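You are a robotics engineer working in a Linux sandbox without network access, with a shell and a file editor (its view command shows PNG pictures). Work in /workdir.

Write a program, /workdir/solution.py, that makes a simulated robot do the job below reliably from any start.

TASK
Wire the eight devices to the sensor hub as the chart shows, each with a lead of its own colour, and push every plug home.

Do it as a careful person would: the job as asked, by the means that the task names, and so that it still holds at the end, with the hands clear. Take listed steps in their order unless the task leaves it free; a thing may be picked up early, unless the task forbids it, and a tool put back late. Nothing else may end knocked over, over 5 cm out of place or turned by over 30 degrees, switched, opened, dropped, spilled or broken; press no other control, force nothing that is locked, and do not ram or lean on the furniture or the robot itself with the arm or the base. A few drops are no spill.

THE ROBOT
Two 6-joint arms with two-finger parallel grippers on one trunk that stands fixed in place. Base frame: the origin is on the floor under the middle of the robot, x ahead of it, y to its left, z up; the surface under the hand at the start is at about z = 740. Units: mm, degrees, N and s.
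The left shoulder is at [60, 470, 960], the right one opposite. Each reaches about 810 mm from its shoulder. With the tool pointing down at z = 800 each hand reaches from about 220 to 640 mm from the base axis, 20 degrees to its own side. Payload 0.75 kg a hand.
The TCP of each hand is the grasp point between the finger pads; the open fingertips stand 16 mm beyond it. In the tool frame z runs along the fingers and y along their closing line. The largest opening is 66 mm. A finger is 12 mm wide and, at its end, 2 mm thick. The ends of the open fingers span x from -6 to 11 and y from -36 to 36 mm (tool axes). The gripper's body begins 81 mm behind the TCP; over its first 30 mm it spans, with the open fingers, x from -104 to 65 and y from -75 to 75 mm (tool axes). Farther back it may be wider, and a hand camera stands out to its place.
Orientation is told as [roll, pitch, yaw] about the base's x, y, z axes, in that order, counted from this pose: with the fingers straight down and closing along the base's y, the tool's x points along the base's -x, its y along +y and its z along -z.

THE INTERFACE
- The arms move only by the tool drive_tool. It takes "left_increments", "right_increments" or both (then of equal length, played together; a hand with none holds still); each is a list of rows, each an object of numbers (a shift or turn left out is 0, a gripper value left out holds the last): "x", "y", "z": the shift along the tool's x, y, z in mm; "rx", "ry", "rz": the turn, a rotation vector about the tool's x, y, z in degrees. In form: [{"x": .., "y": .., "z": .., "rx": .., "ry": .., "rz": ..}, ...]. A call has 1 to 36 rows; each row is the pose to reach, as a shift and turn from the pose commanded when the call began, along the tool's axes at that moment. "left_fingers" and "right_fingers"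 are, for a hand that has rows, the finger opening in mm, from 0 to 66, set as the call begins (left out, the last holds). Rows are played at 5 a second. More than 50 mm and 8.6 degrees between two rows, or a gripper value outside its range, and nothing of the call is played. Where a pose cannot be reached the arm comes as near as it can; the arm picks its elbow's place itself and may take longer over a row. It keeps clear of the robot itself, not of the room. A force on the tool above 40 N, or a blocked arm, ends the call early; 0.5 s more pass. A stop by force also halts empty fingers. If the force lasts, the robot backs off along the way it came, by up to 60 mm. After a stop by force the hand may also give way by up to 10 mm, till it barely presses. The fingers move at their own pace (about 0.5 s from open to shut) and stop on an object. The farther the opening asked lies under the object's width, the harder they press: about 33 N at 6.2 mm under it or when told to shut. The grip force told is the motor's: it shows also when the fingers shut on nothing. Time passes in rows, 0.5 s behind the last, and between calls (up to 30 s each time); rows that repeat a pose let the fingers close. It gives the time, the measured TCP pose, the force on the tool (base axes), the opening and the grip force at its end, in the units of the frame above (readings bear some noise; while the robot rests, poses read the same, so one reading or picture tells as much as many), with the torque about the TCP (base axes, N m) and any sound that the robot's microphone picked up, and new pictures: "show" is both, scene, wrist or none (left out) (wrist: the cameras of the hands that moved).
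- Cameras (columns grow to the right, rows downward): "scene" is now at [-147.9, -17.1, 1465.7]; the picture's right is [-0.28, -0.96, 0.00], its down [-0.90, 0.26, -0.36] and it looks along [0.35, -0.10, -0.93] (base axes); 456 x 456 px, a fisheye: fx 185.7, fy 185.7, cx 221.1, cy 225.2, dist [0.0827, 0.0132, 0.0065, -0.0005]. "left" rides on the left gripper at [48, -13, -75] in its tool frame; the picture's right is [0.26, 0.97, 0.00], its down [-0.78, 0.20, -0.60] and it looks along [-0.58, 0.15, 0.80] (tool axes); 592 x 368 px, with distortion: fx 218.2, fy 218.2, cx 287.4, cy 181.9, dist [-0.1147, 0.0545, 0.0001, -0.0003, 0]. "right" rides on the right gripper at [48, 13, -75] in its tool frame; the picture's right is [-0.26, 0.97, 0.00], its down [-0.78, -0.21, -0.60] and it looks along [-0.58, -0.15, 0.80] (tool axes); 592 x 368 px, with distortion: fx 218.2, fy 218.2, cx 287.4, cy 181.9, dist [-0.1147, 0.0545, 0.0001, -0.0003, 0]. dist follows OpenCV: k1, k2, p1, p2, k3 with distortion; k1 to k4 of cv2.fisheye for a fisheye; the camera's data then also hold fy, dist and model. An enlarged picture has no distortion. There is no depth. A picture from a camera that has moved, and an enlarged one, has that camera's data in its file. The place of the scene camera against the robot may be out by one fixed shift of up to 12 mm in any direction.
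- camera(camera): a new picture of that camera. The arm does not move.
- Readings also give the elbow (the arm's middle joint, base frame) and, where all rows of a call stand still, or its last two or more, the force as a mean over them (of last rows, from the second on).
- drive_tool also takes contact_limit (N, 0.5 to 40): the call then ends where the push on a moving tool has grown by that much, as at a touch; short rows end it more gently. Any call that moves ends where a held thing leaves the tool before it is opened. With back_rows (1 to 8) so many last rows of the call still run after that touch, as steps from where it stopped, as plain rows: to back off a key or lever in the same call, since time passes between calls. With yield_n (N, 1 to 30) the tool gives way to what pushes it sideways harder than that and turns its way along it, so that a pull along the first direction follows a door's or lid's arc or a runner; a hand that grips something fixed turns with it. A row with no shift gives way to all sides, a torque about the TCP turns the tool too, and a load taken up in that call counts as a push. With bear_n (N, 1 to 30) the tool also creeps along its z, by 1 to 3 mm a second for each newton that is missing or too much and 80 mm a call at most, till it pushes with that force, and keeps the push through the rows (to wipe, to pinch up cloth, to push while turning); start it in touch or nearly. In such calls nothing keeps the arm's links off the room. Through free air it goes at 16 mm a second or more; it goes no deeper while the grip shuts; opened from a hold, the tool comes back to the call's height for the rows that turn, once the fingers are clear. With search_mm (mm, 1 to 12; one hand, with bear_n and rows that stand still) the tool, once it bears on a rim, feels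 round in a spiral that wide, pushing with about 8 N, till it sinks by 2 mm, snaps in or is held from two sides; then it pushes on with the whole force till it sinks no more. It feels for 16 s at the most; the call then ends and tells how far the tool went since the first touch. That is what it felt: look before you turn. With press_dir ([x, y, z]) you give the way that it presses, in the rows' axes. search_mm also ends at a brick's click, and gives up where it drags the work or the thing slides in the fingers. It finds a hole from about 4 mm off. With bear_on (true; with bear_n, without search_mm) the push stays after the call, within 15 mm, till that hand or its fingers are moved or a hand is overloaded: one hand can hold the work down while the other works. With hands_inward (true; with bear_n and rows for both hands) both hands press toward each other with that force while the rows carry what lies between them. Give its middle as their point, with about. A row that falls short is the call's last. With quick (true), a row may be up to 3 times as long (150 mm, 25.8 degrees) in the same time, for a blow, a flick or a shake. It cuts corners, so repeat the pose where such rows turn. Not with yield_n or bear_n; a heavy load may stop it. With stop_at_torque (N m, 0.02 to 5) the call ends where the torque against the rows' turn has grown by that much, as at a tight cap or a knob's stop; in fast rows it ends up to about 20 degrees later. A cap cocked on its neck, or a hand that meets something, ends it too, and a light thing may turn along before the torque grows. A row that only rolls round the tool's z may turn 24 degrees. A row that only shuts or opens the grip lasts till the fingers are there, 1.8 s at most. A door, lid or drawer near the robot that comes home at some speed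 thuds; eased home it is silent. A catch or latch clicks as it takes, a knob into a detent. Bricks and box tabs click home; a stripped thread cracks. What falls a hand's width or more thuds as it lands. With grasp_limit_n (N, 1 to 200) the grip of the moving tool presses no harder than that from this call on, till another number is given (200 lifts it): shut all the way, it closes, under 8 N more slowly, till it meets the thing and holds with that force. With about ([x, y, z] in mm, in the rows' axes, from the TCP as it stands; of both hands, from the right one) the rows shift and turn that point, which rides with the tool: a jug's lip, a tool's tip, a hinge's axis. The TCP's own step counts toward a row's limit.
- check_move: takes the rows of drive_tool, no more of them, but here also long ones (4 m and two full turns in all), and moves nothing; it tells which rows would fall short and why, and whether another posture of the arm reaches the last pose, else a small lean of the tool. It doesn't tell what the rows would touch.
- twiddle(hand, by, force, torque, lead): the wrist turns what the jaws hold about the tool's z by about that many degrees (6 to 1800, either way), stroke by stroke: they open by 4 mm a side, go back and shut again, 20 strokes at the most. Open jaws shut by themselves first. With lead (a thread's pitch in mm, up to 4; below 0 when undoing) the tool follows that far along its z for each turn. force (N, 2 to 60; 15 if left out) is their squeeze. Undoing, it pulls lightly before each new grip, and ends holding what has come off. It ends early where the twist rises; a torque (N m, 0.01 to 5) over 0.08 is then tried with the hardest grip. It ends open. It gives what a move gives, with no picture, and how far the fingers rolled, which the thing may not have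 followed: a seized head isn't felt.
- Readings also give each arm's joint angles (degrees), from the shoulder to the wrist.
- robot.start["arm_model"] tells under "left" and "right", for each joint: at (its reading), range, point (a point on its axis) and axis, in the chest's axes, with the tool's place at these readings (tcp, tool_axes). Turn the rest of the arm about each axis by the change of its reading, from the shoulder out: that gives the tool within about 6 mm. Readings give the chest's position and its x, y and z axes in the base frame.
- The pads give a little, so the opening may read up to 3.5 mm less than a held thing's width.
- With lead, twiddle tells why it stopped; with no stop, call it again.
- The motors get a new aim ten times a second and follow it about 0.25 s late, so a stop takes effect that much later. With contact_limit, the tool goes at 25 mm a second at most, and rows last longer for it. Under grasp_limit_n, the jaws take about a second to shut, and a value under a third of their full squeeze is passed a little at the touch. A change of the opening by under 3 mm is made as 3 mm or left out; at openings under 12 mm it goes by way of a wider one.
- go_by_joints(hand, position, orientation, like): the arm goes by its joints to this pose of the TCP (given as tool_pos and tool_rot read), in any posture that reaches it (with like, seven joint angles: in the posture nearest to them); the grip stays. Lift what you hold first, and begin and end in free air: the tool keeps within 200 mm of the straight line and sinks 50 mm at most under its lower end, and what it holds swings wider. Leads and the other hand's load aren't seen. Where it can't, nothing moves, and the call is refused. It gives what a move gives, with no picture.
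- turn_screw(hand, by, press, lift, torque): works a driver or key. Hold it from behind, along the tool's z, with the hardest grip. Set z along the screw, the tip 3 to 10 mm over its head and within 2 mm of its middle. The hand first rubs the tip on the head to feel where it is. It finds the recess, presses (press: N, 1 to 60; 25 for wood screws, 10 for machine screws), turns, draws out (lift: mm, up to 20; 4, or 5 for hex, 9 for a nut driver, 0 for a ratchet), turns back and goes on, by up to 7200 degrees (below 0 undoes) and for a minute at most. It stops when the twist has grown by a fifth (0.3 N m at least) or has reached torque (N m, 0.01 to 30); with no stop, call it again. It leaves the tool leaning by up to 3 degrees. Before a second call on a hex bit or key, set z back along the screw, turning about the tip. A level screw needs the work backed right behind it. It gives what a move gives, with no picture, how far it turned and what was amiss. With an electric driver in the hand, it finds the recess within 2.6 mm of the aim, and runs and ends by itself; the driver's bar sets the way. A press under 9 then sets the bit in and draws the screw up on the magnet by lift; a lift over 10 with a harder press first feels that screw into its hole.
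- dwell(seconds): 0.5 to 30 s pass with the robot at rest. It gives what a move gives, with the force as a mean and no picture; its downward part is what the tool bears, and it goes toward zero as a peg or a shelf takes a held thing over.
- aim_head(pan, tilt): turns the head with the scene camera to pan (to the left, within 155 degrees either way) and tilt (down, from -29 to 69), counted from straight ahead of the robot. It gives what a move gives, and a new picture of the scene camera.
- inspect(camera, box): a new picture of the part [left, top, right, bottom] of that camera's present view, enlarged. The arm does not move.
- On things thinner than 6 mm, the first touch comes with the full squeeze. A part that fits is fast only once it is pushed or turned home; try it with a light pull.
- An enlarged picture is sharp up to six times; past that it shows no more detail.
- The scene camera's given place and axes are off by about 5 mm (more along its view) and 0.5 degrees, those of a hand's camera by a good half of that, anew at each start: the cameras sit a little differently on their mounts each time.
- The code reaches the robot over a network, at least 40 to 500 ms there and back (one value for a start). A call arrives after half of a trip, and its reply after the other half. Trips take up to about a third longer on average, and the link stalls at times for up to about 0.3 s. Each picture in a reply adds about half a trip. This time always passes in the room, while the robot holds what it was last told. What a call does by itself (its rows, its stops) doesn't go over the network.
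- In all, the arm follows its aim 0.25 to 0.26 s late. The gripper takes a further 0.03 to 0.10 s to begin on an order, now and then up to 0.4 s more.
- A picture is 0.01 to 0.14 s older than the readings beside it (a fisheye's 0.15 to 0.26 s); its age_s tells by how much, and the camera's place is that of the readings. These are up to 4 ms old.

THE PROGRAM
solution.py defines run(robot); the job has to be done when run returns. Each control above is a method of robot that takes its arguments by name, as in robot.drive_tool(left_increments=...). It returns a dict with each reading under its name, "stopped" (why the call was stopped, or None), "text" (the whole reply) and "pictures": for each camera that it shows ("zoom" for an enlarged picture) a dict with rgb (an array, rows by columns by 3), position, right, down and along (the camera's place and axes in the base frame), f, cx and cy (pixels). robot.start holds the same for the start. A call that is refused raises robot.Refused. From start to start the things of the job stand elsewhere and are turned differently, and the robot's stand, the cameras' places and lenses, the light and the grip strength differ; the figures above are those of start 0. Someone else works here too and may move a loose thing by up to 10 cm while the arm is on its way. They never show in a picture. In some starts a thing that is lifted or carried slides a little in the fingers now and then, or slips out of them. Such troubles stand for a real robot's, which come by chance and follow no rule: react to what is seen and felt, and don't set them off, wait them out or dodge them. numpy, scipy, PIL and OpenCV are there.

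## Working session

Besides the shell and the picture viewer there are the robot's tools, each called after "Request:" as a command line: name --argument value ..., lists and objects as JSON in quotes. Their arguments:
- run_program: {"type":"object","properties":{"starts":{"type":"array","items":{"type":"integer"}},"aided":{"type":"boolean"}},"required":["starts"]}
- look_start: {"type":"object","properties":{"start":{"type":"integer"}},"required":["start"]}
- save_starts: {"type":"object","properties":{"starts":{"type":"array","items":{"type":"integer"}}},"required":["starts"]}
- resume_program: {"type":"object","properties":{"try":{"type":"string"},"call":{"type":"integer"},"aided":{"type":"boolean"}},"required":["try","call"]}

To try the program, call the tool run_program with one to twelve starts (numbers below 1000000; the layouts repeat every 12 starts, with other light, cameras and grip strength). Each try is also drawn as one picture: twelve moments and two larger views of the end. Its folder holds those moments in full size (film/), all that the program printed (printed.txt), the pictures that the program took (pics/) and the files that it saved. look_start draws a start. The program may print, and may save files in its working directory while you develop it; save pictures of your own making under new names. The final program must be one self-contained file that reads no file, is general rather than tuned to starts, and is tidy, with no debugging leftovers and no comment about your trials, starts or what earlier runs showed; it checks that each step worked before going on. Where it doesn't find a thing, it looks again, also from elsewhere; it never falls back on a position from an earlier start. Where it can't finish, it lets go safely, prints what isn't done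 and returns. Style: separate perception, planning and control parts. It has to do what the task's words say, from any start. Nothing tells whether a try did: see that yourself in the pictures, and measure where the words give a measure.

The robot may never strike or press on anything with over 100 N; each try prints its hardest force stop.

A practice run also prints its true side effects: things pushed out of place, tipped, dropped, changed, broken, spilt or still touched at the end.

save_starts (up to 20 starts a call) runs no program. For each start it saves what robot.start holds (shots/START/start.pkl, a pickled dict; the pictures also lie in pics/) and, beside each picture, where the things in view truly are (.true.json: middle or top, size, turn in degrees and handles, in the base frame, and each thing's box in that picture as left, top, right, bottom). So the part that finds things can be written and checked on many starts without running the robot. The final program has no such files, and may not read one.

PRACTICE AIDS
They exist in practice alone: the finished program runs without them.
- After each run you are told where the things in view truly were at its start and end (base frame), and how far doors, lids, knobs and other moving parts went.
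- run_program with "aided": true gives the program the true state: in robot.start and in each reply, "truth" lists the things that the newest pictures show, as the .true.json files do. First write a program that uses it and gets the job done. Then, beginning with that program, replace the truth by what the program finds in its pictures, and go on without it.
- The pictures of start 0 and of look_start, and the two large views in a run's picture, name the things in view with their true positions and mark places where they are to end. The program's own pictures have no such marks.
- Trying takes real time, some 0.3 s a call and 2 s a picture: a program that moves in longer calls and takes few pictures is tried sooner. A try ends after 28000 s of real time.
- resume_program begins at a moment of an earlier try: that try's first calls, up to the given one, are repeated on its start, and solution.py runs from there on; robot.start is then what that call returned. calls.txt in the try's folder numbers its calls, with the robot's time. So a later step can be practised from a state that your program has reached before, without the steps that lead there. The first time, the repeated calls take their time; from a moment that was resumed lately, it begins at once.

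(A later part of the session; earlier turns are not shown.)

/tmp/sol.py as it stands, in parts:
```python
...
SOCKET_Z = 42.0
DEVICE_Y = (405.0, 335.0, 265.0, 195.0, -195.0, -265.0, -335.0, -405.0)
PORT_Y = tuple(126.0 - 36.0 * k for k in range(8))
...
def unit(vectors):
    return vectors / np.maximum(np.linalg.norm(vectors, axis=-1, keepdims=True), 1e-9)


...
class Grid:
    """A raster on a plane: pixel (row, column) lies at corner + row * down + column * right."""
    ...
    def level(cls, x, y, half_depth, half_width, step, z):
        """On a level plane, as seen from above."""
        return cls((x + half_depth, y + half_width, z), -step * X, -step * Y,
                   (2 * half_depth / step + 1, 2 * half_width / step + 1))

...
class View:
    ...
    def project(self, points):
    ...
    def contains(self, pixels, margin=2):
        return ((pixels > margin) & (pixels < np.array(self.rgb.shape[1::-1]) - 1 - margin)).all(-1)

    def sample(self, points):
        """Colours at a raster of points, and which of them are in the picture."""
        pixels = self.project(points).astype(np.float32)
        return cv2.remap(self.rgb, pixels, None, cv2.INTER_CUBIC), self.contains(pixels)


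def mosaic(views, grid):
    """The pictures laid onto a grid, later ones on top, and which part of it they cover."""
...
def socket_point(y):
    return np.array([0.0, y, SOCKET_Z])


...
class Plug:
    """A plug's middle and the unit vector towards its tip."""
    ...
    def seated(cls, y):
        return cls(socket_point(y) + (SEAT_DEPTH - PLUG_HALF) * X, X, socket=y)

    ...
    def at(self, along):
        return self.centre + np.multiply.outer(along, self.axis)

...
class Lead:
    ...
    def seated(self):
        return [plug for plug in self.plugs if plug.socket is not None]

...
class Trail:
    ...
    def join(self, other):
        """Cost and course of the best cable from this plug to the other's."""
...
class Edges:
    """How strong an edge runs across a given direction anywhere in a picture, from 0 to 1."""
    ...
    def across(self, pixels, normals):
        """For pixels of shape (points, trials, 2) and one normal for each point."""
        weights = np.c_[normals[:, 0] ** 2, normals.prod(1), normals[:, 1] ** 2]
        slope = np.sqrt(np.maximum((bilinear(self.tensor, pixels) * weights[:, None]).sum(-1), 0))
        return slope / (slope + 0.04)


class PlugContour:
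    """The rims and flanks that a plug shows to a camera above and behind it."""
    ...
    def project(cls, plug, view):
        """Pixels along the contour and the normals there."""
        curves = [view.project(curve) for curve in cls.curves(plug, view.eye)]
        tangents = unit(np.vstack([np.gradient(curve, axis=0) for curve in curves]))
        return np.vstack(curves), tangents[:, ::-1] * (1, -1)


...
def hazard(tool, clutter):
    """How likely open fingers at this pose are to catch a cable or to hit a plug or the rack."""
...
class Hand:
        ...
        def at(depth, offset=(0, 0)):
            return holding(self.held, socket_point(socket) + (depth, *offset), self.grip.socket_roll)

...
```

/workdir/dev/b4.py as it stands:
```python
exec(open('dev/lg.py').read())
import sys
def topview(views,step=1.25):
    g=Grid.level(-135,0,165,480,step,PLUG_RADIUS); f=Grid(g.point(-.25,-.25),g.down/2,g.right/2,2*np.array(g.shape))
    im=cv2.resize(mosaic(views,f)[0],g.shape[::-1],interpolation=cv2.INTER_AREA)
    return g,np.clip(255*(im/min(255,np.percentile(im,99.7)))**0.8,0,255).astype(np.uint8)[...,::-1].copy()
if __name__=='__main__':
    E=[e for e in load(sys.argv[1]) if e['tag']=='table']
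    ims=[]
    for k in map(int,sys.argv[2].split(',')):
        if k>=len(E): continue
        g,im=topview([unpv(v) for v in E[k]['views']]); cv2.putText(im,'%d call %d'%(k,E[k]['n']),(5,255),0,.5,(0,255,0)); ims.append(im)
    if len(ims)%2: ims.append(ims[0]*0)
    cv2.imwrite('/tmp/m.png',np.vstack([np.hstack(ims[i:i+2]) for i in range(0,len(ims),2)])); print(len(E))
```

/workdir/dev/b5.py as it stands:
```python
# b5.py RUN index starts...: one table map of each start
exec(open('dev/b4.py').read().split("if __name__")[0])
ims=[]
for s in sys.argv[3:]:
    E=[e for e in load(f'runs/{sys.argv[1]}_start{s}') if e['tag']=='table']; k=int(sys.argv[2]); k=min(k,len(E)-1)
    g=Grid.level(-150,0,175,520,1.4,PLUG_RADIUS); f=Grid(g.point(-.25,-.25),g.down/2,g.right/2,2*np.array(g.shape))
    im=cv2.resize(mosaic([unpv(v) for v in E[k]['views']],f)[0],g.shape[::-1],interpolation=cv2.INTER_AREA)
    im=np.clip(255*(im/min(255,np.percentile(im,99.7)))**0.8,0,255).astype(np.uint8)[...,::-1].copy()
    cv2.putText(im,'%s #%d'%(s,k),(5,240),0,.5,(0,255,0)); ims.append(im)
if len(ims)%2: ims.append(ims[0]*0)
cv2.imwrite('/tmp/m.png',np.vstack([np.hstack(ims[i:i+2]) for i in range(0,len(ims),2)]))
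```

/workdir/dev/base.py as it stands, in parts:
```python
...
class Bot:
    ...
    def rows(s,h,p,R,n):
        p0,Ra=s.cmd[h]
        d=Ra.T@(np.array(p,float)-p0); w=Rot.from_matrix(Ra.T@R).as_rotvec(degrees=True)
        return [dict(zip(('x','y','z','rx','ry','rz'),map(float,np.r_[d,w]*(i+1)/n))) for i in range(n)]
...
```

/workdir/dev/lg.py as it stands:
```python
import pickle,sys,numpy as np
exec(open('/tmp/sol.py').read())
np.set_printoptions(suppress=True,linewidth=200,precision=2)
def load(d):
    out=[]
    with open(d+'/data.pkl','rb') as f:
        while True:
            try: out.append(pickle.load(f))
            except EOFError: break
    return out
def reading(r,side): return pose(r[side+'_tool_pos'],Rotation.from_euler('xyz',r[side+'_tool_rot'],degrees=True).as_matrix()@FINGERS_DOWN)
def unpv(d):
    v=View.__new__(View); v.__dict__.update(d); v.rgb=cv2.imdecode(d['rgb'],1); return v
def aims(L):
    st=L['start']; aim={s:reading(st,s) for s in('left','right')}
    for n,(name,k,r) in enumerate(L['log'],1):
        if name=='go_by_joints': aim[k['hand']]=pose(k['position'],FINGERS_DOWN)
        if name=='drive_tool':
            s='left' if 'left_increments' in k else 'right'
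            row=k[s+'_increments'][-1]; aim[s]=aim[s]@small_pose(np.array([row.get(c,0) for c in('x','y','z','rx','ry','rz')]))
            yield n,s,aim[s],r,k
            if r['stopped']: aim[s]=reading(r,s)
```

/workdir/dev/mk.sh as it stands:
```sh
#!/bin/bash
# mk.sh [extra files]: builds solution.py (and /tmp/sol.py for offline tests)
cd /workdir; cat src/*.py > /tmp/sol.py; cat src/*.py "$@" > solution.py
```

Request:
run_program --starts '[46,47,52,43]'

```text
start 46: the program ran to its end; ended at 304 s after 175 calls; force stops 0; side effects: none; picture: runs/022_start46/film.png
truly, at the start (base frame, mm): yellow lead middle [349.0, 358.0, 745.0]; yellow plug middle [463.0, 386.0, 748.0], turned 112.0 degrees; yellow plug middle [474.0, 348.0, 747.0], turned 83.0 degrees; grey lead middle [362.0, 276.0, 743.0]; grey plug middle [488.0, 248.0, 747.0], turned -110.0 degrees; grey plug middle [471.0, 213.0, 747.0], turned -110.0 degrees; yellow lead middle [288.0, 130.0, 743.0]; yellow plug middle [417.0, 139.0, 747.0], turned -96.0 degrees; yellow plug middle [413.0, 94.0, 747.0], turned -96.0 degrees; grey lead middle [303.0, 61.0, 743.0]; grey plug middle [428.0, 45.0, 747.0], turned -108.0 degrees; grey plug middle [414.0, 1.0, 747.0], turned -108.0 degrees; grey lead middle [271.0, -98.0, 743.0]; grey plug middle [393.0, -58.0, 747.0], turned -82.0 degrees; grey plug middle [399.0, -104.0, 747.0], turned -82.0 degrees; yellow lead middle [369.0, -162.0, 743.0]
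truly, at the end (base frame, mm): yellow lead middle [323.0, 396.0, 745.0]; yellow plug middle [444.0, 388.0, 749.0], turned 93.0 degrees; yellow plug middle [440.0, 364.0, 747.0], turned 66.0 degrees; grey lead middle [320.0, 294.0, 743.0]; grey plug middle [439.0, 266.0, 747.0], turned -111.0 degrees; grey plug middle [439.0, 248.0, 747.0], turned -103.0 degrees; yellow lead middle [287.0, 186.0, 743.0]; yellow plug middle [396.0, 139.0, 747.0], turned -128.0 degrees; yellow plug middle [400.0, 113.0, 747.0], turned -119.0 degrees; grey lead middle [309.0, 61.0, 743.0]; grey plug middle [428.0, 41.0, 747.0], turned -110.0 degrees; grey plug middle [427.0, 11.0, 748.0], turned -104.0 degrees; grey lead middle [279.0, -87.0, 743.0]; grey plug middle [400.0, -58.0, 747.0], turned -85.0 degrees; grey plug middle [406.0, -75.0, 747.0], turned -77.0 degrees; yellow lead middle [311.0, -260.0, 744.0]
Not done: the yellow lead from device 1 from the left to port 2.
Not done: the grey lead from device 2 from the left to port 4.
Not done: the yellow lead from device 3 from the left to port 5.
Not done: the grey lead from device 4 from the left to port 1.
Not done: the grey lead from device 5 from the left to port 3.
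Not done: the yellow lead from device 6 from the left to port 8.
Not done: the grey lead from device 7 from the left to port 6.
Not done: the yellow lead from device 8 from the left to port 7.
0 of 8 devices are wired.

start 47: the program ran to its end; ended at 281 s after 177 calls; force stops 0; side effects: none; picture: runs/022_start47/film.png
truly, at the start (base frame, mm): yellow lead middle [367.0, 347.0, 758.0]; yellow plug middle [457.0, 423.0, 747.0], turned 133.0 degrees; yellow plug middle [488.0, 381.0, 747.0], turned 103.0 degrees; grey lead middle [349.0, 299.0, 755.0]; grey plug middle [469.0, 254.0, 747.0], turned 68.0 degrees; grey plug middle [445.0, 222.0, 747.0], turned 51.0 degrees; yellow lead middle [349.0, 157.0, 743.0]; yellow plug middle [476.0, 133.0, 747.0], turned -111.0 degrees; yellow plug middle [460.0, 90.0, 747.0], turned -111.0 degrees; grey lead middle [304.0, 26.0, 743.0]; grey plug middle [430.0, 26.0, 747.0], turned -100.0 degrees; grey plug middle [422.0, -19.0, 747.0], turned -100.0 degrees; grey lead middle [302.0, -138.0, 743.0]; grey plug middle [396.0, -71.0, 747.0], turned -74.0 degrees; grey plug middle [437.0, -110.0, 747.0], turned -74.0 degrees; yellow lead middle [327.0, -153.0, 748.0]
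truly, at the end (base frame, mm): yellow lead middle [320.0, 351.0, 746.0]; yellow plug middle [425.0, 413.0, 748.0], turned 125.0 degrees; yellow plug middle [440.0, 324.0, 747.0], turned 75.0 degrees; grey lead middle [312.0, 302.0, 744.0]; grey plug middle [433.0, 303.0, 747.0], turned -103.0 degrees; grey plug middle [437.0, 254.0, 747.0], turned -101.0 degrees; yellow lead middle [312.0, 201.0, 743.0]; yellow plug middle [430.0, 173.0, 747.0], turned -119.0 degrees; yellow plug middle [425.0, 125.0, 747.0], turned -117.0 degrees; grey lead middle [309.0, 29.0, 743.0]; grey plug middle [433.0, 30.0, 747.0], turned -98.0 degrees; grey plug middle [431.0, 12.0, 747.0], turned -89.0 degrees; grey lead middle [286.0, -114.0, 743.0]; grey plug middle [372.0, -13.0, 747.0], turned -46.0 degrees; grey plug middle [375.0, -35.0, 747.0], turned -36.0 degrees; yellow lead middle [316.0, -274.0, 745.0]
Not done: the yellow lead from device 1 from the left to port 2.
Not done: the grey lead from device 2 from the left to port 4.
Not done: the yellow lead from device 3 from the left to port 5.
Not done: the grey lead from device 4 from the left to port 1.
Not done: the grey lead from device 5 from the left to port 3.
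Not done: the yellow lead from device 6 from the left to port 8.
Not done: the grey lead from device 7 from the left to port 6.
Not done: the yellow lead from device 8 from the left to port 7.
0 of 8 devices are wired.

start 52: the program ran to its end; ended at 256 s after 170 calls; force stops 0; side effects: none; picture: runs/022_start52/film.png
truly, at the start (base frame, mm): yellow lead middle [322.0, 289.0, 743.0]; yellow plug middle [431.0, 350.0, 747.0], turned -71.0 degrees; yellow plug middle [446.0, 306.0, 747.0], turned -71.0 degrees; grey lead middle [325.0, 264.0, 748.0]; grey plug middle [444.0, 272.0, 748.0], turned 101.0 degrees; grey plug middle [449.0, 233.0, 747.0], turned 73.0 degrees; yellow lead middle [296.0, 163.0, 743.0]; yellow plug middle [422.0, 145.0, 747.0], turned -108.0 degrees; yellow plug middle [413.0, 106.0, 747.0], turned -108.0 degrees; grey lead middle [279.0, 60.0, 743.0]; grey plug middle [404.0, 43.0, 747.0], turned -109.0 degrees; grey plug middle [389.0, -1.0, 747.0], turned -109.0 degrees; grey lead middle [351.0, -42.0, 743.0]; grey plug middle [476.0, -9.0, 747.0], turned -93.0 degrees; grey plug middle [474.0, -55.0, 747.0], turned -93.0 degrees; yellow lead middle [330.0, -122.0, 743.0]
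truly, at the end (base frame, mm): yellow lead middle [320.0, 323.0, 743.0]; yellow plug middle [442.0, 345.0, 747.0], turned -87.0 degrees; yellow plug middle [444.0, 325.0, 747.0], turned -80.0 degrees; grey lead middle [319.0, 304.0, 746.0]; grey plug middle [446.0, 305.0, 748.0], turned 96.0 degrees; grey plug middle [431.0, 264.0, 747.0], turned 63.0 degrees; yellow lead middle [300.0, 187.0, 743.0]; yellow plug middle [409.0, 134.0, 747.0], turned -129.0 degrees; yellow plug middle [408.0, 110.0, 747.0], turned -122.0 degrees; grey lead middle [281.0, 55.0, 743.0]; grey plug middle [403.0, 27.0, 747.0], turned -111.0 degrees; grey plug middle [394.0, 10.0, 747.0], turned -100.0 degrees; grey lead middle [319.0, -36.0, 743.0]; grey plug middle [444.0, -3.0, 747.0], turned -90.0 degrees; grey plug middle [439.0, -21.0, 747.0], turned -81.0 degrees; yellow lead middle [299.0, -249.0, 743.0]
Not done: the yellow lead from device 1 from the left to port 2.
Not done: the grey lead from device 2 from the left to port 4.
Not done: the yellow lead from device 3 from the left to port 5.
Not done: the grey lead from device 4 from the left to port 1.
Not done: the grey lead from device 5 from the left to port 3.
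Not done: the yellow lead from device 6 from the left to port 8.
Not done: the grey lead from device 7 from the left to port 6.
Not done: the yellow lead from device 8 from the left to port 7.
0 of 8 devices are wired.

start 43: the program ran to its end; ended at 306 s after 174 calls; force stops 0; side effects: none; picture: runs/022_start43/film.png
truly, at the start (base frame, mm): yellow lead middle [305.0, 363.0, 743.0]; yellow plug middle [430.0, 378.0, 747.0], turned -93.0 degrees; yellow plug middle [427.0, 332.0, 747.0], turned -93.0 degrees; grey lead middle [347.0, 257.0, 743.0]; grey plug middle [474.0, 243.0, 747.0], turned -107.0 degrees; grey plug middle [461.0, 199.0, 747.0], turned -107.0 degrees; yellow lead middle [355.0, 109.0, 744.0]; yellow plug middle [486.0, 135.0, 747.0], turned -91.0 degrees; yellow plug middle [479.0, 93.0, 747.0], turned -83.0 degrees; grey lead middle [370.0, 45.0, 744.0]; grey plug middle [494.0, 29.0, 747.0], turned -107.0 degrees; grey plug middle [484.0, -8.0, 747.0], turned -105.0 degrees; grey lead middle [343.0, -58.0, 743.0]; grey plug middle [471.0, -56.0, 747.0], turned -99.0 degrees; grey plug middle [464.0, -102.0, 747.0], turned -99.0 degrees; yellow lead middle [295.0, -152.0, 743.0]
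truly, at the end (base frame, mm): yellow lead middle [309.0, 380.0, 743.0]; yellow plug middle [427.0, 354.0, 747.0], turned -110.0 degrees; yellow plug middle [428.0, 337.0, 747.0], turned -105.0 degrees; grey lead middle [318.0, 288.0, 743.0]; grey plug middle [432.0, 245.0, 748.0], turned -121.0 degrees; grey plug middle [430.0, 224.0, 747.0], turned -113.0 degrees; yellow lead middle [306.0, 200.0, 744.0]; yellow plug middle [443.0, 202.0, 747.0], turned -100.0 degrees; yellow plug middle [419.0, 151.0, 747.0], turned -97.0 degrees; grey lead middle [312.0, 130.0, 744.0]; grey plug middle [414.0, 72.0, 747.0], turned -132.0 degrees; grey plug middle [414.0, 52.0, 747.0], turned -124.0 degrees; grey lead middle [324.0, -60.0, 743.0]; grey plug middle [451.0, -60.0, 747.0], turned -98.0 degrees; grey plug middle [447.0, -78.0, 747.0], turned -93.0 degrees; yellow lead middle [288.0, -258.0, 743.0]
Not done: the yellow lead from device 1 from the left to port 2.
Not done: the grey lead from device 2 from the left to port 4.
Not done: the yellow lead from device 3 from the left to port 5.
Not done: the grey lead from device 4 from the left to port 1.
Not done: the grey lead from device 5 from the left to port 3.
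Not done: the yellow lead from device 6 from the left to port 8.
Not done: the grey lead from device 7 from the left to port 6.
Not done: the yellow lead from device 8 from the left to port 7.
0 of 8 devices are wired.
```

```bash
cd /workdir; python dev/b5.py 022 8 46 47 52 43; grep -hE "TROUBLE|no pinch" runs/022_start{46,47,52,43}/out.txt | cut -c1-150; for s in 46 47 52 43; do grep PINCH runs/022_start$s/out.txt | awk '{printf "%s:k%s/%s ", $4,$10,$16} END{print ""}'; done
```

```text
1:k40/0.0 2:k40/0.0 3:k32/0.0 4:k38/0.0 8:k38/0.0 7:k36/0.0 6:k40/0.0 5:k28/0.0 
1:k30/0.6 2:k32/0.0 3:k40/0.0 4:k36/0.0 8:k40/0.0 7:k40/0.0 6:k42/0.0 5:k40/0.0 
1:k38/0.0 2:k40/4.0 3:k36/0.0 4:k32/0.0 8:k30/0.0 7:k40/0.0 6:k40/0.0 5:k40/0.0 
1:k36/0.0 2:k40/0.0 3:k40/0.0 4:k40/0.0 8:k38/0.0 7:k26/0.0 6:k32/0.0 5:k40/0.0 
```

View /tmp/m.png

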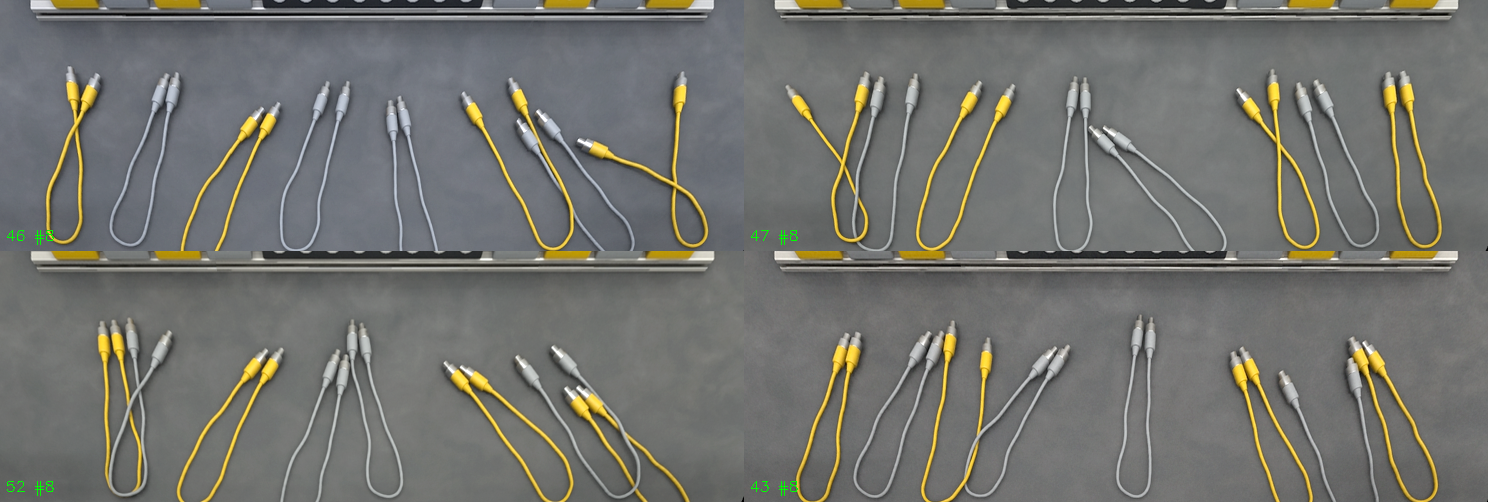

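```bash
cd /workdir; cat > dev/s1.py <<'E'
# s1.py RUN start: strips along every seated plug over time
exec(open('dev/lg.py').read())
def strip(views,y,step=0.4):
    g=Grid.level(-18,y,28,11,step,SOCKET_Z+7); return mosaic(views,g)[0]
E=[e for e in load(f'runs/{sys.argv[1]}_start{sys.argv[2]}') if e['tag']=='table']
V=[[unpv(v) for v in e['views']] for e in E]
print([v.rgb.shape for v in V[0]])
ys=sorted(DEVICE_Y+PORT_Y,reverse=True); rows=[]
for k in map(int,sys.argv[3].split(',')):
    rows.append(np.hstack([strip(V[k],y) for y in ys]))
im=np.vstack(rows)[...,::-1]; cv2.imwrite('/tmp/a.png',cv2.resize(im,None,fx=1.6,fy=1.6,interpolation=cv2.INTER_CUBIC))
E
bash dev/mk.sh dev/rec.py; python dev/s1.py 020 46 0,25,-1; cp /tmp/a.png /tmp/a1.png; python dev/s1.py 020 51 28,-1; python -c "
import cv2,numpy as np
cv2.imwrite('/tmp/a.png',np.vstack([cv2.imread('/tmp/a1.png'),cv2.imread('/tmp/a.png')]))"
```

```text
[(456, 456, 3), (456, 456, 3), (456, 456, 3)]
[(456, 456, 3), (456, 456, 3), (456, 456, 3)]
```

View /tmp/a.png

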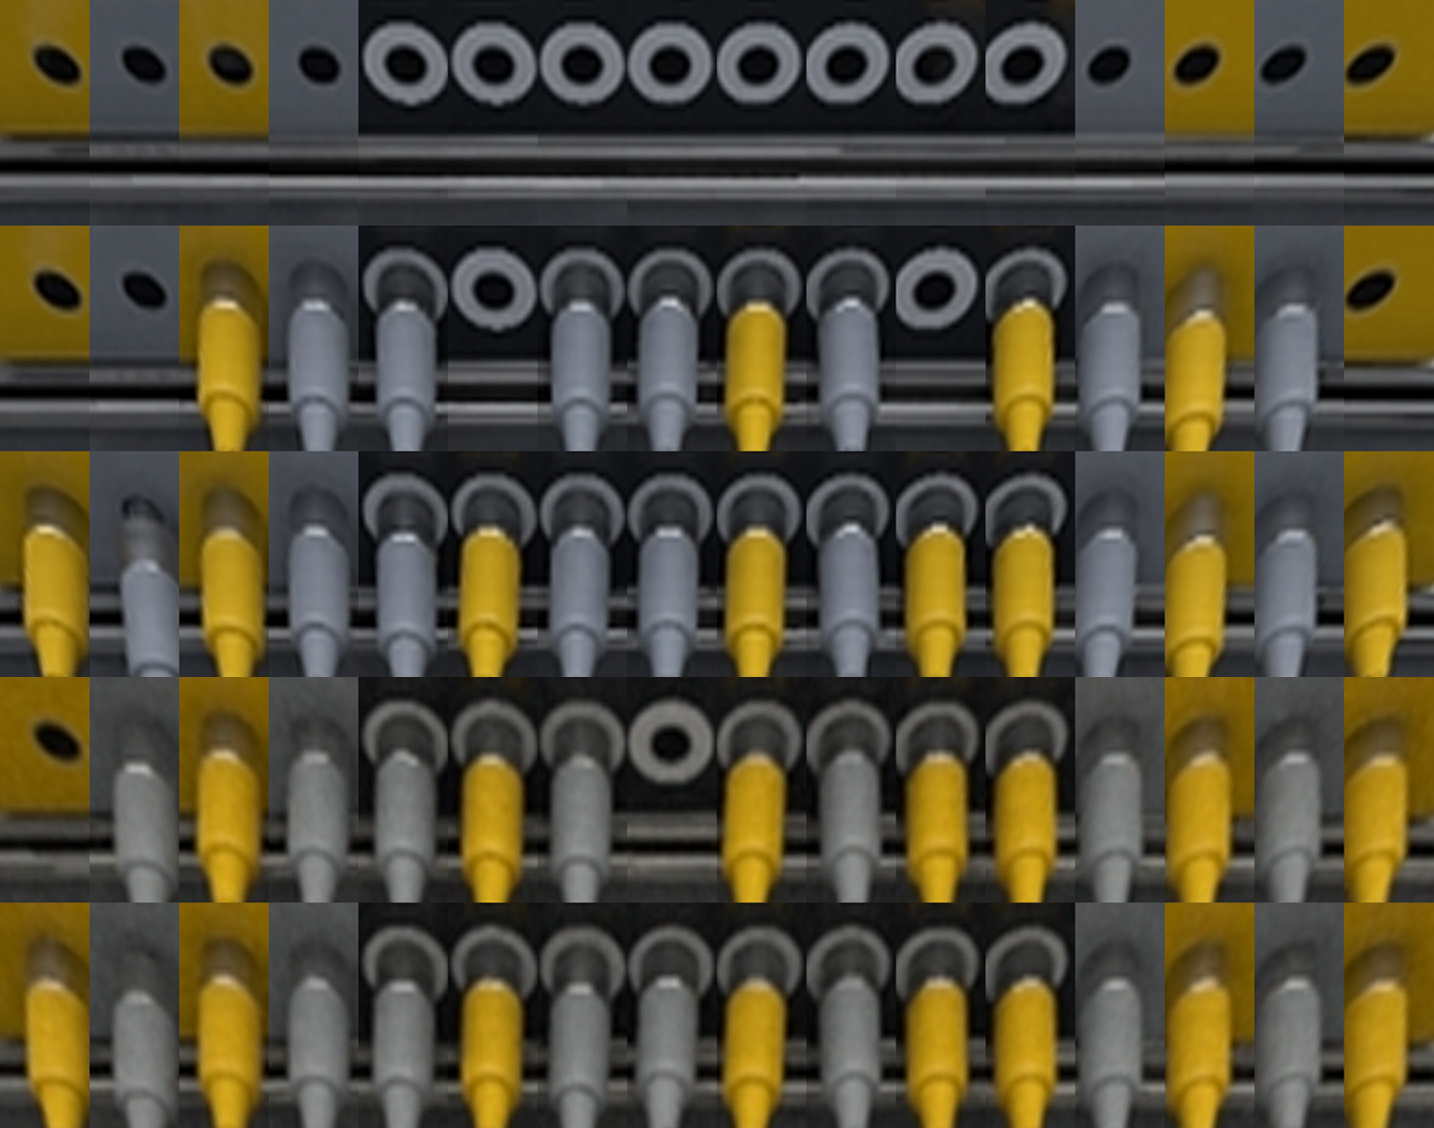

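```bash
cd /workdir; cat > dev/s2.py <<'E'
# s2.py RUN starts: how far each seated plug seems to stand out, over time
exec(open('dev/lg.py').read())
import re
def out(views,y):
    step=0.25; xs=np.arange(-24,-4,step); ang=np.radians(np.linspace(-25,25,9))
    pts=np.stack(np.broadcast_arrays(xs[:,None],y+7.3*np.sin(ang),SOCKET_Z+7.3*np.cos(ang)),-1)
    for v in views[::-1]:
        im,ins=v.sample(pts)
        if ins.all():
            p=np.log(im.max(2)+10.).mean(1); g=-ndimage.gaussian_filter1d(p,2.5,order=1)
            k=g.argmax(); return -10.-xs[k], g[k]/step
for s in sys.argv[2:]:
    d=f'runs/{sys.argv[1]}_start{s}'; E=[e for e in load(d) if e['tag']=='table']
    pops=[int(l.split()[0]) for l in open(d+'/out.txt') if 'pop' in l]
    H={}
    for k,e in enumerate(E):
        V=[unpv(v) for v in e['views']]
        for l in e['leads']:
            for p in l['plugs']:
                if p[3] is not None: H.setdefault(p[3],[]).append((k,*out(V,p[3])))
    print(s,'pops before map',[next((k for k,e in enumerate(E) if e['n']>n),None) for n in pops])
    print('   first',' '.join('%d:%.1f'%(y,h[0][1]) for y,h in sorted(H.items(),reverse=True)), 'weakest edge %.2f'%min(x[2] for h in H.values() for x in h))
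    for y,h in H.items():
        v=np.array([x[1] for x in h])
        if np.ptp(v)>0.8:
            ch=[h[0]]+[b for a,b in zip(h,h[1:]) if abs(a[1]-b[1])>0.4]
            print('     ',y,' '.join('#%d %.1f'%x[:2] for x in ch))
E
python dev/s2.py 020 42 43 44 45 46 47 48 49 50 51 52 53
```

```text
Traceback (most recent call last):
  File "/workdir/dev/s2.py", line 20, in <module>
    if p[3] is not None: H.setdefault(p[3],[]).append((k,*out(V,p[3])))
                                                      ^^^^^^^^^^^^^^^^
TypeError: Value after * must be an iterable, not NoneType
```

```bash
cd /workdir; sed -i 's/if p\[3\] is not None: H/if p[3] is not None and len(V)==3: H/' dev/s2.py; python dev/s2.py 020 42 43 44 45 46 47 48 49 50 51 52 53
```

```text
42 pops before map [37, 45]
   first 405:-2.2 335:-1.8 265:-0.5 195:-1.8 126:-1.2 90:-1.2 54:-1.2 18:-1.5 -18:-1.8 -54:-0.8 -90:-1.2 -126:-1.5 -195:-1.0 -265:-1.2 -335:0.0 -405:-0.8 weakest edge 0.21
      126.0 #13 -1.2 #22 0.2
      195.0 #14 -1.8 #20 1.2
      -265.0 #15 -1.2 #25 0.2
      54.0 #18 -1.2 #28 0.2 #37 -0.5 #44 0.2
      -18.0 #19 -1.8 #22 0.0
      18.0 #28 -1.5 #37 13.0 #44 -1.5 #45 1.0
      335.0 #29 -1.8
      90.0 #36 -1.2 #44 -3.2 #45 -2.5
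43 pops before map [23, 23]
   first 405:-1.2 335:-1.2 265:-1.2 195:-0.8 126:-0.8 90:-1.0 54:-1.0 18:-0.8 -18:-0.5 -54:-0.8 -90:-0.8 -126:-0.8 -195:-1.0 -265:-0.8 -335:-1.2 -405:-1.2 weakest edge 0.23
      195.0 #11 -0.8 #25 0.5
      54.0 #17 -1.0 #22 -0.2
      -18.0 #18 -0.5 #23 1.0 #26 -1.0
      265.0 #19 -1.2 #23 0.2 #40 -1.0
      335.0 #25 -1.2 #26 -0.8 #28 -0.2 #31 0.5 #39 1.0
44 pops before map [22]
   first 405:-1.5 335:-1.2 265:-1.2 195:-1.0 126:-1.2 90:-1.5 54:-1.2 18:-1.8 -18:-0.5 -54:-1.0 -90:-2.0 -126:-1.0 -195:-2.0 -265:-1.2 -335:-1.2 -405:-2.0 weakest edge 0.14
      126.0 #8 -1.2 #22 0.0 #23 -1.5
      54.0 #13 -1.2 #19 -0.2
      265.0 #16 -1.2 #24 1.0
      -335.0 #18 -1.2 #33 0.5
      335.0 #25 -1.2 #32 0.2
45 pops before map []
   first 405:-1.2 335:-1.5 265:-1.2 195:-1.2 126:-1.2 90:-1.2 54:-1.5 18:-1.8 -18:-1.0 -54:-1.0 -90:-1.0 -126:-1.0 -195:-2.0 -265:-1.0 -335:-1.8 -405:-1.0 weakest edge 0.25
      54.0 #13 -1.5 #18 0.0
46 pops before map [30]
   first 405:-1.5 335:-1.8 265:-1.8 195:-1.5 126:-1.2 90:-1.8 54:-1.2 18:-2.0 -18:-1.0 -54:-2.2 -90:-2.0 -126:-2.0 -195:-1.0 -265:-2.0 -335:-0.2 -405:-2.0 weakest edge 0.19
      126.0 #12 -1.2 #31 0.2
      -265.0 #13 -2.0 #20 1.2
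      265.0 #18 -1.8 #26 -0.8
      18.0 #25 -2.0 #30 0.2 #32 -1.2
      335.0 #26 -1.8 #30 -4.5 #32 -3.8
47 pops before map [20, 42]
   first 405:-1.0 265:-1.0 195:-1.2 126:-1.2 90:-1.0 54:-1.2 18:-1.0 -18:-1.0 -54:-1.2 -90:-0.8 -126:0.2 -195:-1.5 -265:-1.5 -335:-1.5 -405:-1.5 weakest edge 0.22
      -265.0 #12 -1.5 #20 -0.5 #24 -1.8 #48 0.0
      -195.0 #14 -1.5 #26 1.0
      54.0 #15 -1.2 #30 0.2 #41 -0.2 #42 0.5 #43 -0.2
      -18.0 #17 -1.0 #42 0.5 #44 -0.8
      18.0 #30 -1.0 #41 -0.5 #42 -1.2 #43 0.5 #44 1.0
48 pops before map []
   first 405:-1.0 335:-1.2 265:-1.0 195:-0.8 126:-1.0 90:-1.2 54:-1.2 18:-0.8 -18:-0.2 -54:-1.2 -90:-2.0 -126:-1.2 -195:-1.8 -265:-1.5 -335:-1.8 -405:-1.8 weakest edge 0.18
      -265.0 #15 -1.5 #23 0.8
      -335.0 #23 -1.8 #29 -0.2
49 pops before map [28]
   first 405:-2.0 335:-1.5 265:-1.2 195:-1.0 126:-1.0 90:-1.2 54:-1.0 18:-1.0 -18:-0.8 -54:-1.5 -90:-1.2 -126:-1.5 -195:-1.5 -265:-1.2 -335:-0.2 -405:-1.2 weakest edge 0.15
      -195.0 #15 -1.5 #17 0.0
      -126.0 #17 -1.5 #28 -0.5
      -54.0 #23 -1.5 #28 6.5
      -335.0 #24 -0.2 #28 -0.8 #30 -1.2
      335.0 #26 -1.5 #33 -0.5
50 pops before map []
   first 405:-1.5 335:-1.8 265:-1.0 195:-2.0 126:-1.2 90:-2.0 54:-1.8 18:-1.2 -18:-1.0 -54:-1.8 -90:-0.5 -126:-1.5 -195:-1.2 -265:-1.0 -335:-1.0 -405:0.2 weakest edge 0.18
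      54.0 #25 -1.8 #31 0.2
51 pops before map [27, 29]
   first 405:-2.0 335:-1.0 265:-2.0 195:-1.5 126:-1.5 90:-1.5 54:-1.0 18:-1.5 -18:-1.0 -54:-1.8 -90:-1.5 -126:-2.0 -195:-1.0 -265:-1.0 -335:-1.2 -405:-0.5 weakest edge 0.20
      126.0 #10 -1.5 #29 -0.8
      54.0 #14 -1.0 #20 -0.2 #38 0.2
      18.0 #20 -1.5 #27 0.5 #38 -1.5
      335.0 #21 -1.0 #26 1.5
      90.0 #25 -1.5 #27 -0.8 #29 0.2 #35 -1.8 #38 -1.0
      405.0 #37 -2.0 #38 -0.8
52 pops before map []
   first 405:-1.2 335:-1.5 265:-1.5 195:-1.8 126:-1.0 90:-1.0 54:-1.8 18:-1.2 -18:-1.0 -54:-2.0 -90:-1.8 -126:-1.2 -195:-1.5 -265:-1.0 -335:-1.8 -405:-1.8 weakest edge 0.15
      195.0 #10 -1.8 #25 1.5
      -265.0 #12 -1.0 #20 1.2
53 pops before map []
   first 405:-1.8 335:-1.5 265:-1.8 195:-1.5 126:-1.0 90:-1.5 54:-1.8 18:-1.8 -18:-1.2 -54:-1.8 -90:-2.0 -126:-1.8 -195:-1.8 -265:-2.2 -335:-2.0 -405:-1.8 weakest edge 0.15
      -265.0 #11 -2.2 #12 -1.8 #32 -1.0
      54.0 #15 -1.8 #25 -0.2
      265.0 #17 -1.8 #26 -0.8
      -335.0 #18 -2.0 #22 -1.2 #24 0.2
      335.0 #27 -1.5 #29 0.8
```

```bash
cd /workdir; cat >> dev/s2.py <<'E'
    L=[l for l in open(d+'/out.txt') if 'STEP' in l]
    for y,h in H.items():
        for a,b in zip(h,h[1:]):
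            if b[1]-a[1]>0.9:
                l=[x for x in L if int(x.split()[0])<E[b[0]]['n']][-1]
                print('STEPS',s,'%4d +%.1f'%(y,b[1]-a[1]),re.sub(r' s[01]\.\d\d|hazard.*|spot 0 |draw 0 |,7','',l.split('STEP')[1]).strip())
E
python dev/s2.py 020 42 43 44 45 46 47 48 49 50 51 52 53 | grep STEPS | cut -c7-
```

```text
42  126 +1.5 3 left (-76,125 h-120) -> (-110,264 h50) spot 11 draw 26 lean 0 roll 8/0
42  195 +2.8 3 left (-48,230 h69) -> 265.0 lean 36 roll -8/0
42 -265 +1.2 7 right (-62,-310 h-40) -> -335.0 lean 25 roll 0/0
42   54 +1.2 2 left (-62,316 h21) -> 18.0 lean 25 roll 0/-35
42  -18 +1.8 3 left (-76,125 h-120) -> (-110,264 h50) spot 11 draw 26 lean 0 roll 8/0
42   18 +14.2 1 left (-87,290 h41) -> 405.0 lean 25 roll 8/0
42   18 +2.5 1 left (-38,252 h28) -> (-110,404 h50) spot -71 draw 94 lean 18 roll 0/0
43  195 +1.0 2 left (-93,168 h41) -> 335.0 draw 34 lean 25 roll 0/0
43  -18 +1.5 2 left (-39,316 h60) -> (-70,336 h50) spot -139 draw 146 lean 10 roll 0/0
43  265 +1.2 2 left (-39,316 h60) -> (-70,336 h50) spot -139 draw 146 lean 10 roll 0/0
44  126 +1.2 2 left (-50,50 h-169) -> (-140,252 h50) spot -84 draw 170 lean 18 roll 8/0
44  265 +2.2 2 left (-42,287 h60) -> (-110,336 h50) spot -44 draw 74 lean 26 roll 0/0
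44 -335 +1.8 8 right (-42,-384 h-59) -> (-70,-404 h-50) spot -9 lean 26 roll 8/0
44  335 +1.5 1 left (-50,382 h60) -> 405.0 lean 25 roll -8/0
45   54 +1.2 2 left (-100,324 h-11) -> 18.0 lean 19 roll 0/-35
46  126 +1.2 2 left (-116,126 h-60) -> (-60,308 h-2) spot 11 lean 26 roll 0/0
46 -265 +3.0 7 right (-38,-296 h-29) -> -335.0 lean 28 roll 8/0
46   18 +2.0 1 left (-118,227 h71) -> (-120,404 h50) spot 11 draw 26 lean 10 roll 0/0
47 -265 +1.5 7 right (-52,-259 h-51) -> -335.0 draw 34 lean 32 roll 0/0
47 -195 +2.0 7 right (-48,-180 h169) -> (-110,-336 h-50) spot 25 draw 150 lean 18 roll -8/0
47   54 +1.0 2 left (-66,356 h-9) -> 18.0 lean 19 roll 0/-35
47  -18 +1.2 7 right (-45,144 h92) -> (-160,-336 h-50) spot -122 draw 166 lean 18 roll 0/0
47   18 +1.8 5 right (-147,10 h31) -> 54.0 lean 25 roll 0/35
48 -265 +2.0 7 right (-52,-300 h-40) -> -335.0 lean 22 roll 8/0
48 -335 +1.5 8 right (-72,-380 h-60) -> -405.0 lean 25 roll 0/0
49 -195 +1.5 6 right (-63,-234 h-60) -> -126.0 lean 22 roll 8/0
49  -54 +7.8 8 right (-34,-367 h-50) -> (-80,-404 h-50) spot -56 draw 86 lean 18 roll 0/0
49  335 +1.0 1 left (-68,372 h60) -> 405.0 lean 25 roll -8/0
50   54 +1.8 2 left (-135,374 h79) -> 18.0 lean 28 roll 0/-29
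51   18 +2.0 1 left (-45,359 h58) -> (-110,404 h50) spot -56 draw 86 lean 10 roll 0/0
51  335 +2.8 1 left (-46,368 h58) -> (-100,404 h50) spot -9 lean 18 roll -8/0
51   90 +1.0 2 left (-45,108 h14) -> (-90,352 h50) spot -22 draw 58 lean 18 roll 0/0
51  405 +1.2 2 left (-106,430 h99) -> 18.0 lean 25 roll 0/-35
52  195 +3.2 2 left (-24,236 h32) -> (-120,336 h50) spot -22 lean 26 roll -8/0
52 -265 +2.0 7 right (-58,-307 h-40) -> -335.0 lean 25 roll 0/0
53   54 +1.2 2 left (-50,317 h20) -> 18.0 lean 28 roll 0/-29
53  265 +1.0 2 left (-48,320 h60) -> 335.0 lean 25 roll -8/0
53 -335 +1.5 7 right (-75,-324 h159) -> (-210,-320 h-50) spot 11 lean 0 roll 0/0
53  335 +2.2 1 left (-68,386 h62) -> 405.0 lean 28 roll 0/0
```

```bash
cd /workdir; cat > /tmp/t.py <<'E'
exec(open('dev/lg.py').read())
import glob
for d in sorted(glob.glob('runs/*/data.pkl')):
    d=d[:-9]
    if d>='runs/018': break
    try: L=[e for e in load(d) if e['tag']=='log']
    except Exception as x: print(d,x); continue
    if L: print(d,len(L[0]['log']),sum('truth' in r for _,_,r in L[0]['log']))
E
python /tmp/t.py; ls runs | head -30 | tr '\n' ' '; python -c "
import json,glob
f=sorted(glob.glob('shots/*/pics/*scene*.true.json')+glob.glob('shots/*/*scene*.true.json'))[0]; j=json.load(open(f)); print(f, str(j)[:900])"
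```

```text
runs/016_start17 tuple indices must be integers or slices, not str
runs/017_start18 299 299
runs/017_start19 222 222
runs/017_start20 268 268
runs/017_start21 157 157
runs/017_start22 671 671
runs/017_start23 469 469
runs/017_start24 528 528
runs/017_start25 562 562
002_start1 003_start0 004_start0 004_start1 004_start10 004_start11 004_start2 004_start3 004_start4 004_start5 004_start6 004_start7 004_start8 004_start9 005_start0 006_start0 007_start0 008_start0 009_start0 010_start0 011_start0 012_start0 013_start0 014_start0 015_start13 015_start14 015_start15 015_start16 016_start17 017_start18 shots/0/pics/000_scene.true.json {'time_s': 0.0, 'things': [{'name': 'yellow lead', 'centre': [328.0, 282.0, 743.0], 'corners': [[428.0, 295.0, 747.0], [412.0, 338.0, 747.0], [243.0, 268.0, 742.0], [255.0, 239.0, 742.0]], 'top_z': 747.0, 'box': [118, 188, 143, 222]}, {'name': 'yellow plug', 'centre': [436.0, 346.0, 747.0], 'size': [15.0, 15.0, 55.0], 'yaw': -70.0, 'tilt': 91, 'foot_top_z': [739.0, 755.0]}, {'name': 'yellow plug', 'centre': [452.0, 303.0, 747.0], 'size': [15.0, 15.0, 55.0], 'yaw': -70.0, 'tilt': 91, 'foot_top_z': [740.0, 755.0]}, {'name': 'grey lead', 'centre': [332.0, 206.0, 743.0], 'corners': [[435.0, 201.0, 747.0], [427.0, 246.0, 747.0], [246.0, 209.0, 742.0], [252.0, 172.0, 742.0]], 'top_z': 747.0, 'box': [136, 181, 158, 218]}, {'name': 'grey plug', 'centre': [452.0, 251.0, 747.0], 'size': [15.0, 15.0, 55.0], 'yaw': -80.0, 'tilt': 91, 'foot_top_z': [739.0, 755.0]}, {'name': 'grey plug', 'centre': [46
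```

```bash
cd /workdir; cat > /tmp/t.py <<'E'
exec(open('dev/lg.py').read())
for s in (22,23,24,25):
    L=[e for e in load(f'runs/017_start{s}') if e['tag']=='log'][0]['log']
    H={}
    for n,(name,k,r) in enumerate(L):
        if 'pop' in r['text']: print(s,'pop at',n)
        T=r['truth']; T=T['things'] if isinstance(T,dict) else T
        if name!='inspect' or k['camera']!='scene': continue
        for t in T:
            if 'plug' in t['name'] and t['centre'][2]>770:
                key=round(t['centre'][1]); key=next((q for q in H if abs(q-key)<8),key)
                v=(*t['centre'],t.get('yaw'),t.get('tilt'))
                h=H.setdefault(key,[])
                if not h or h[-1][1][:3]!=v[:3] or h[-1][1][4]!=v[4]: h.append((n,v))
    for y,h in sorted(H.items()): print(s,' '.join('%d:(%.0f,%.0f,%.0f y%s t%s)'%(n,*v) for n,v in h))
print([t for t in T if 'plug' not in t['name'] and 'lead' not in t['name']][:6])
E
python /tmp/t.py | cut -c1-260
```

```text
22 pop at 605
22 236:(528,-365,783 y-91.0 t87) 323:(528,-365,783 y-91.0 t88) 435:(528,-365,783 y-91.0 t89) 494:(528,-365,782 y-91.0 t89) 633:(528,-364,782 y-91.0 t89)
22 539:(528,-225,783 y-91.0 t88)
22 136:(529,-156,782 y-90.0 t90) 434:(528,-156,782 y-90.0 t90)
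22 168:(528,-47,782 y-93.0 t90)
22 517:(528,25,783 y-91.0 t88) 540:(528,24,783 y-91.0 t88) 634:(528,24,783 y-90.0 t89)
22 279:(528,61,783 y89.0 t88) 549:(528,59,781 y91.0 t93)
22 69:(528,96,783 y-90.0 t89) 91:(528,96,782 y-91.0 t89) 517:(528,96,782 y-91.0 t90) 551:(526,96,780 y-89.0 t94)
22 89:(528,165,782 y-91.0 t90) 189:(528,165,782 y-90.0 t89)
22 189:(528,235,783 y-89.0 t88) 256:(527,234,783 y-87.0 t88)
22 301:(528,375,782 y91.0 t89) 549:(528,374,782 y91.0 t89)
23 pop at 426
23 111:(528,-225,783 y-90.0 t87) 132:(528,-225,783 y-90.0 t88) 229:(528,-226,782 y-88.0 t91) 435:(528,-225,783 y-90.0 t88)
23 466:(528,-156,783 y-89.0 t88)
23 271:(528,-47,782 y-93.0 t90) 435:(528,-48,783 y-89.0 t88)
23 134:(528,23,782 y-89.0 t89) 231:(528,23,782 y-87.0 t90)
23 393:(528,60,782 y90.0 t90)
23 90:(528,96,783 y-91.0 t89) 252:(528,96,782 y-91.0 t89) 273:(528,97,781 y-92.0 t93)
23 66:(528,165,782 y-90.0 t89) 88:(528,165,782 y-90.0 t90) 250:(528,165,781 y-90.0 t92)
23 250:(528,235,782 y-91.0 t89) 348:(528,234,781 y-88.0 t93)
23 337:(528,305,783 y94.0 t89) 416:(528,305,782 y85.0 t91)
23 416:(528,375,782 y-89.0 t90)
24 pop at 263
24 159:(528,-295,782 y-90.0 t89) 340:(528,-295,782 y-90.0 t90)
24 113:(528,-225,782 y-90.0 t89) 160:(528,-225,782 y-90.0 t90) 366:(528,-225,782 y-90.0 t91)
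24 181:(528,-156,782 y-90.0 t89)
24 387:(528,-11,783 y-95.0 t88) 459:(528,-11,783 y-93.0 t89) 498:(528,-13,781 y-84.0 t92)
24 500:(528,24,783 y-90.0 t88)
24 91:(528,96,782 y-90.0 t90)
24 67:(528,165,783 y-91.0 t88) 89:(528,165,783 y-91.0 t89) 209:(528,165,782 y-91.0 t89) 459:(528,165,781 y-90.0 t92)
24 209:(522,235,784 y-90.0 t85) 387:(522,235,780 y-89.0 t95) 459:(522,234,779 y-87.0 t96)
24 256:(528,305,783 y-91.0 t89)
24 292:(528,375,782 y-90.0 t89)
25 pop at 168
25 pop at 178
25 179:(528,-295,782 y-90.0 t90) 241:(528,-295,782 y-91.0 t91) 325:(528,-294,781 y-93.0 t92) 391:(528,-294,781 y-93.0 t91)
25 134:(528,-225,782 y-90.0 t90)
25 181:(528,-157,783 y-89.0 t89)
25 346:(528,-11,782 y-93.0 t89) 436:(528,-11,782 y-93.0 t90)
25 112:(528,23,783 y-89.0 t88) 157:(528,23,783 y-89.0 t89)
25 436:(528,60,783 y-91.0 t88) 472:(528,61,783 y-91.0 t88)
25 68:(528,96,783 y-90.0 t89) 89:(528,96,782 y-91.0 t89) 219:(528,96,782 y-91.0 t90)
25 89:(528,165,782 y-91.0 t90) 219:(527,165,781 y-90.0 t91) 472:(527,165,781 y-90.0 t92)
25 496:(528,235,783 y-91.0 t88)
25 369:(529,305,782 y-90.0 t90) 436:(528,305,782 y-89.0 t90) 448:(526,303,780 y-87.0 t94) 472:(526,304,781 y-88.0 t93)
25 472:(528,375,783 y-89.0 t87)
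[]
```

```bash
cd /workdir; cat > dev/s3.py <<'E'
exec(open('dev/lg.py').read())
def outs(views):
    res={}
    for view in views:
        edges=Edges(view,0.8)
        for y in DEVICE_Y+PORT_Y:
            home=Plug.seated(y)
            if view.contains(view.project(home.at(np.array([-40.,20]))),15).all():
                best=[]
                for out in np.arange(-3,10,0.25):
                  for pitch,yaw in itertools.product((-3,0,3,6),(-4,0,4)):
                    axis=unit(np.array([1,np.tan(np.radians(yaw)),np.tan(np.radians(pitch))]))
                    p=Plug(socket_point(y)+2*X-(19.5+out)*axis,axis)
                    px,n=PlugContour.project(p,view)
                    s=edges.across(px[:,None],n)[:,0]
                    s=np.r_[s[32:80],s[112:]]
                    best.append((s.mean(),out,pitch,yaw))
                res[y]=max(best)
    return res
for s in sys.argv[2:]:
    E=[e for e in load(f'runs/{sys.argv[1]}_start{s}') if e['tag']=='table' and len(e['views'])==3]
    r=outs([unpv(v) for v in E[-1]['views']])
    print(s,' '.join('%d:%.1f/%d'%(y,v[1],v[2]) for y,v in sorted(r.items(),reverse=True)),'min %.2f'%min(v[0] for v in r.values()))
E
time python dev/s3.py 020 42 44 45 46 47 48 51 52
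```

```text
42 405:-2.2/-3 335:-3.0/6 265:-2.8/6 195:1.0/3 126:-1.5/6 90:-3.0/6 54:-1.5/6 18:-1.2/6 -18:-0.8/0 -54:-2.8/6 -90:-1.8/3 -126:-2.8/0 -195:-1.8/3 -265:0.2/3 -335:-2.2/6 -405:-2.2/0 min 0.67
44 405:0.8/-3 335:-1.5/6 265:-0.2/6 195:-1.8/3 126:-0.8/0 90:-3.0/3 54:-1.8/6 18:-2.2/3 -18:-2.8/6 -54:-2.2/3 -90:-2.0/-3 -126:0.2/0 -195:-0.8/0 -265:1.0/0 -335:-2.0/6 -405:1.2/-3 min 0.65
45 405:-0.5/0 335:0.8/-3 265:-3.0/6 195:0.0/0 126:-1.0/0 90:-2.8/3 54:-3.0/6 18:-2.2/3 -18:-2.0/3 -54:-2.0/3 -90:-2.5/0 -126:-1.0/-3 -195:-1.0/0 -265:-2.2/0 -335:-2.8/3 -405:-1.0/-3 min 0.68
46 405:-2.2/-3 335:6.5/3 265:-1.5/3 195:0.8/-3 126:-1.8/6 90:-2.2/3 54:-2.5/3 18:-1.5/0 -18:-0.5/-3 -54:-1.5/0 -90:-2.8/3 -126:-0.2/0 -195:-0.5/-3 -265:0.0/6 -335:0.0/0 -405:-2.5/-3 min 0.69
47 405:-2.5/3 335:-2.0/-3 265:0.5/-3 195:-1.5/-3 126:-1.5/3 90:-3.0/6 54:-1.8/3 18:-1.2/6 -18:-3.0/6 -54:-2.0/3 -90:-0.2/-3 -126:-2.5/6 -195:1.0/-3 -265:1.2/0 -335:-1.2/0 -405:-0.8/0 min 0.50
48 405:-3.0/0 335:-0.8/0 265:-1.2/3 195:-2.8/6 126:-1.0/3 90:-1.5/3 54:-2.0/3 18:-2.0/3 -18:-2.2/3 -54:-1.8/3 -90:-2.0/-3 -126:-1.8/3 -195:-1.0/0 -265:-0.5/6 -335:-1.0/3 -405:-2.2/-3 min 0.68
51 405:-1.0/3 335:-0.8/6 265:-1.5/-3 195:-3.0/3 126:-3.0/6 90:-2.8/3 54:-2.5/6 18:-2.8/3 -18:-3.0/6 -54:-2.8/3 -90:-2.8/0 -126:2.0/-3 -195:-0.5/0 -265:-2.2/0 -335:-2.5/3 -405:-0.2/0 min 0.67
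52 405:-2.2/0 335:-1.0/0 265:-3.0/0 195:-0.2/6 126:-1.5/3 90:-0.8/-3 54:-3.0/6 18:-2.0/3 -18:-0.5/-3 -54:0.2/-3 -90:-1.5/-3 -126:-2.8/0 -195:-1.0/0 -265:1.2/3 -335:-0.8/0 -405:-2.2/-3 min 0.64
real	1m5.502s
user	1m5.336s
sys	0m0.304s
```

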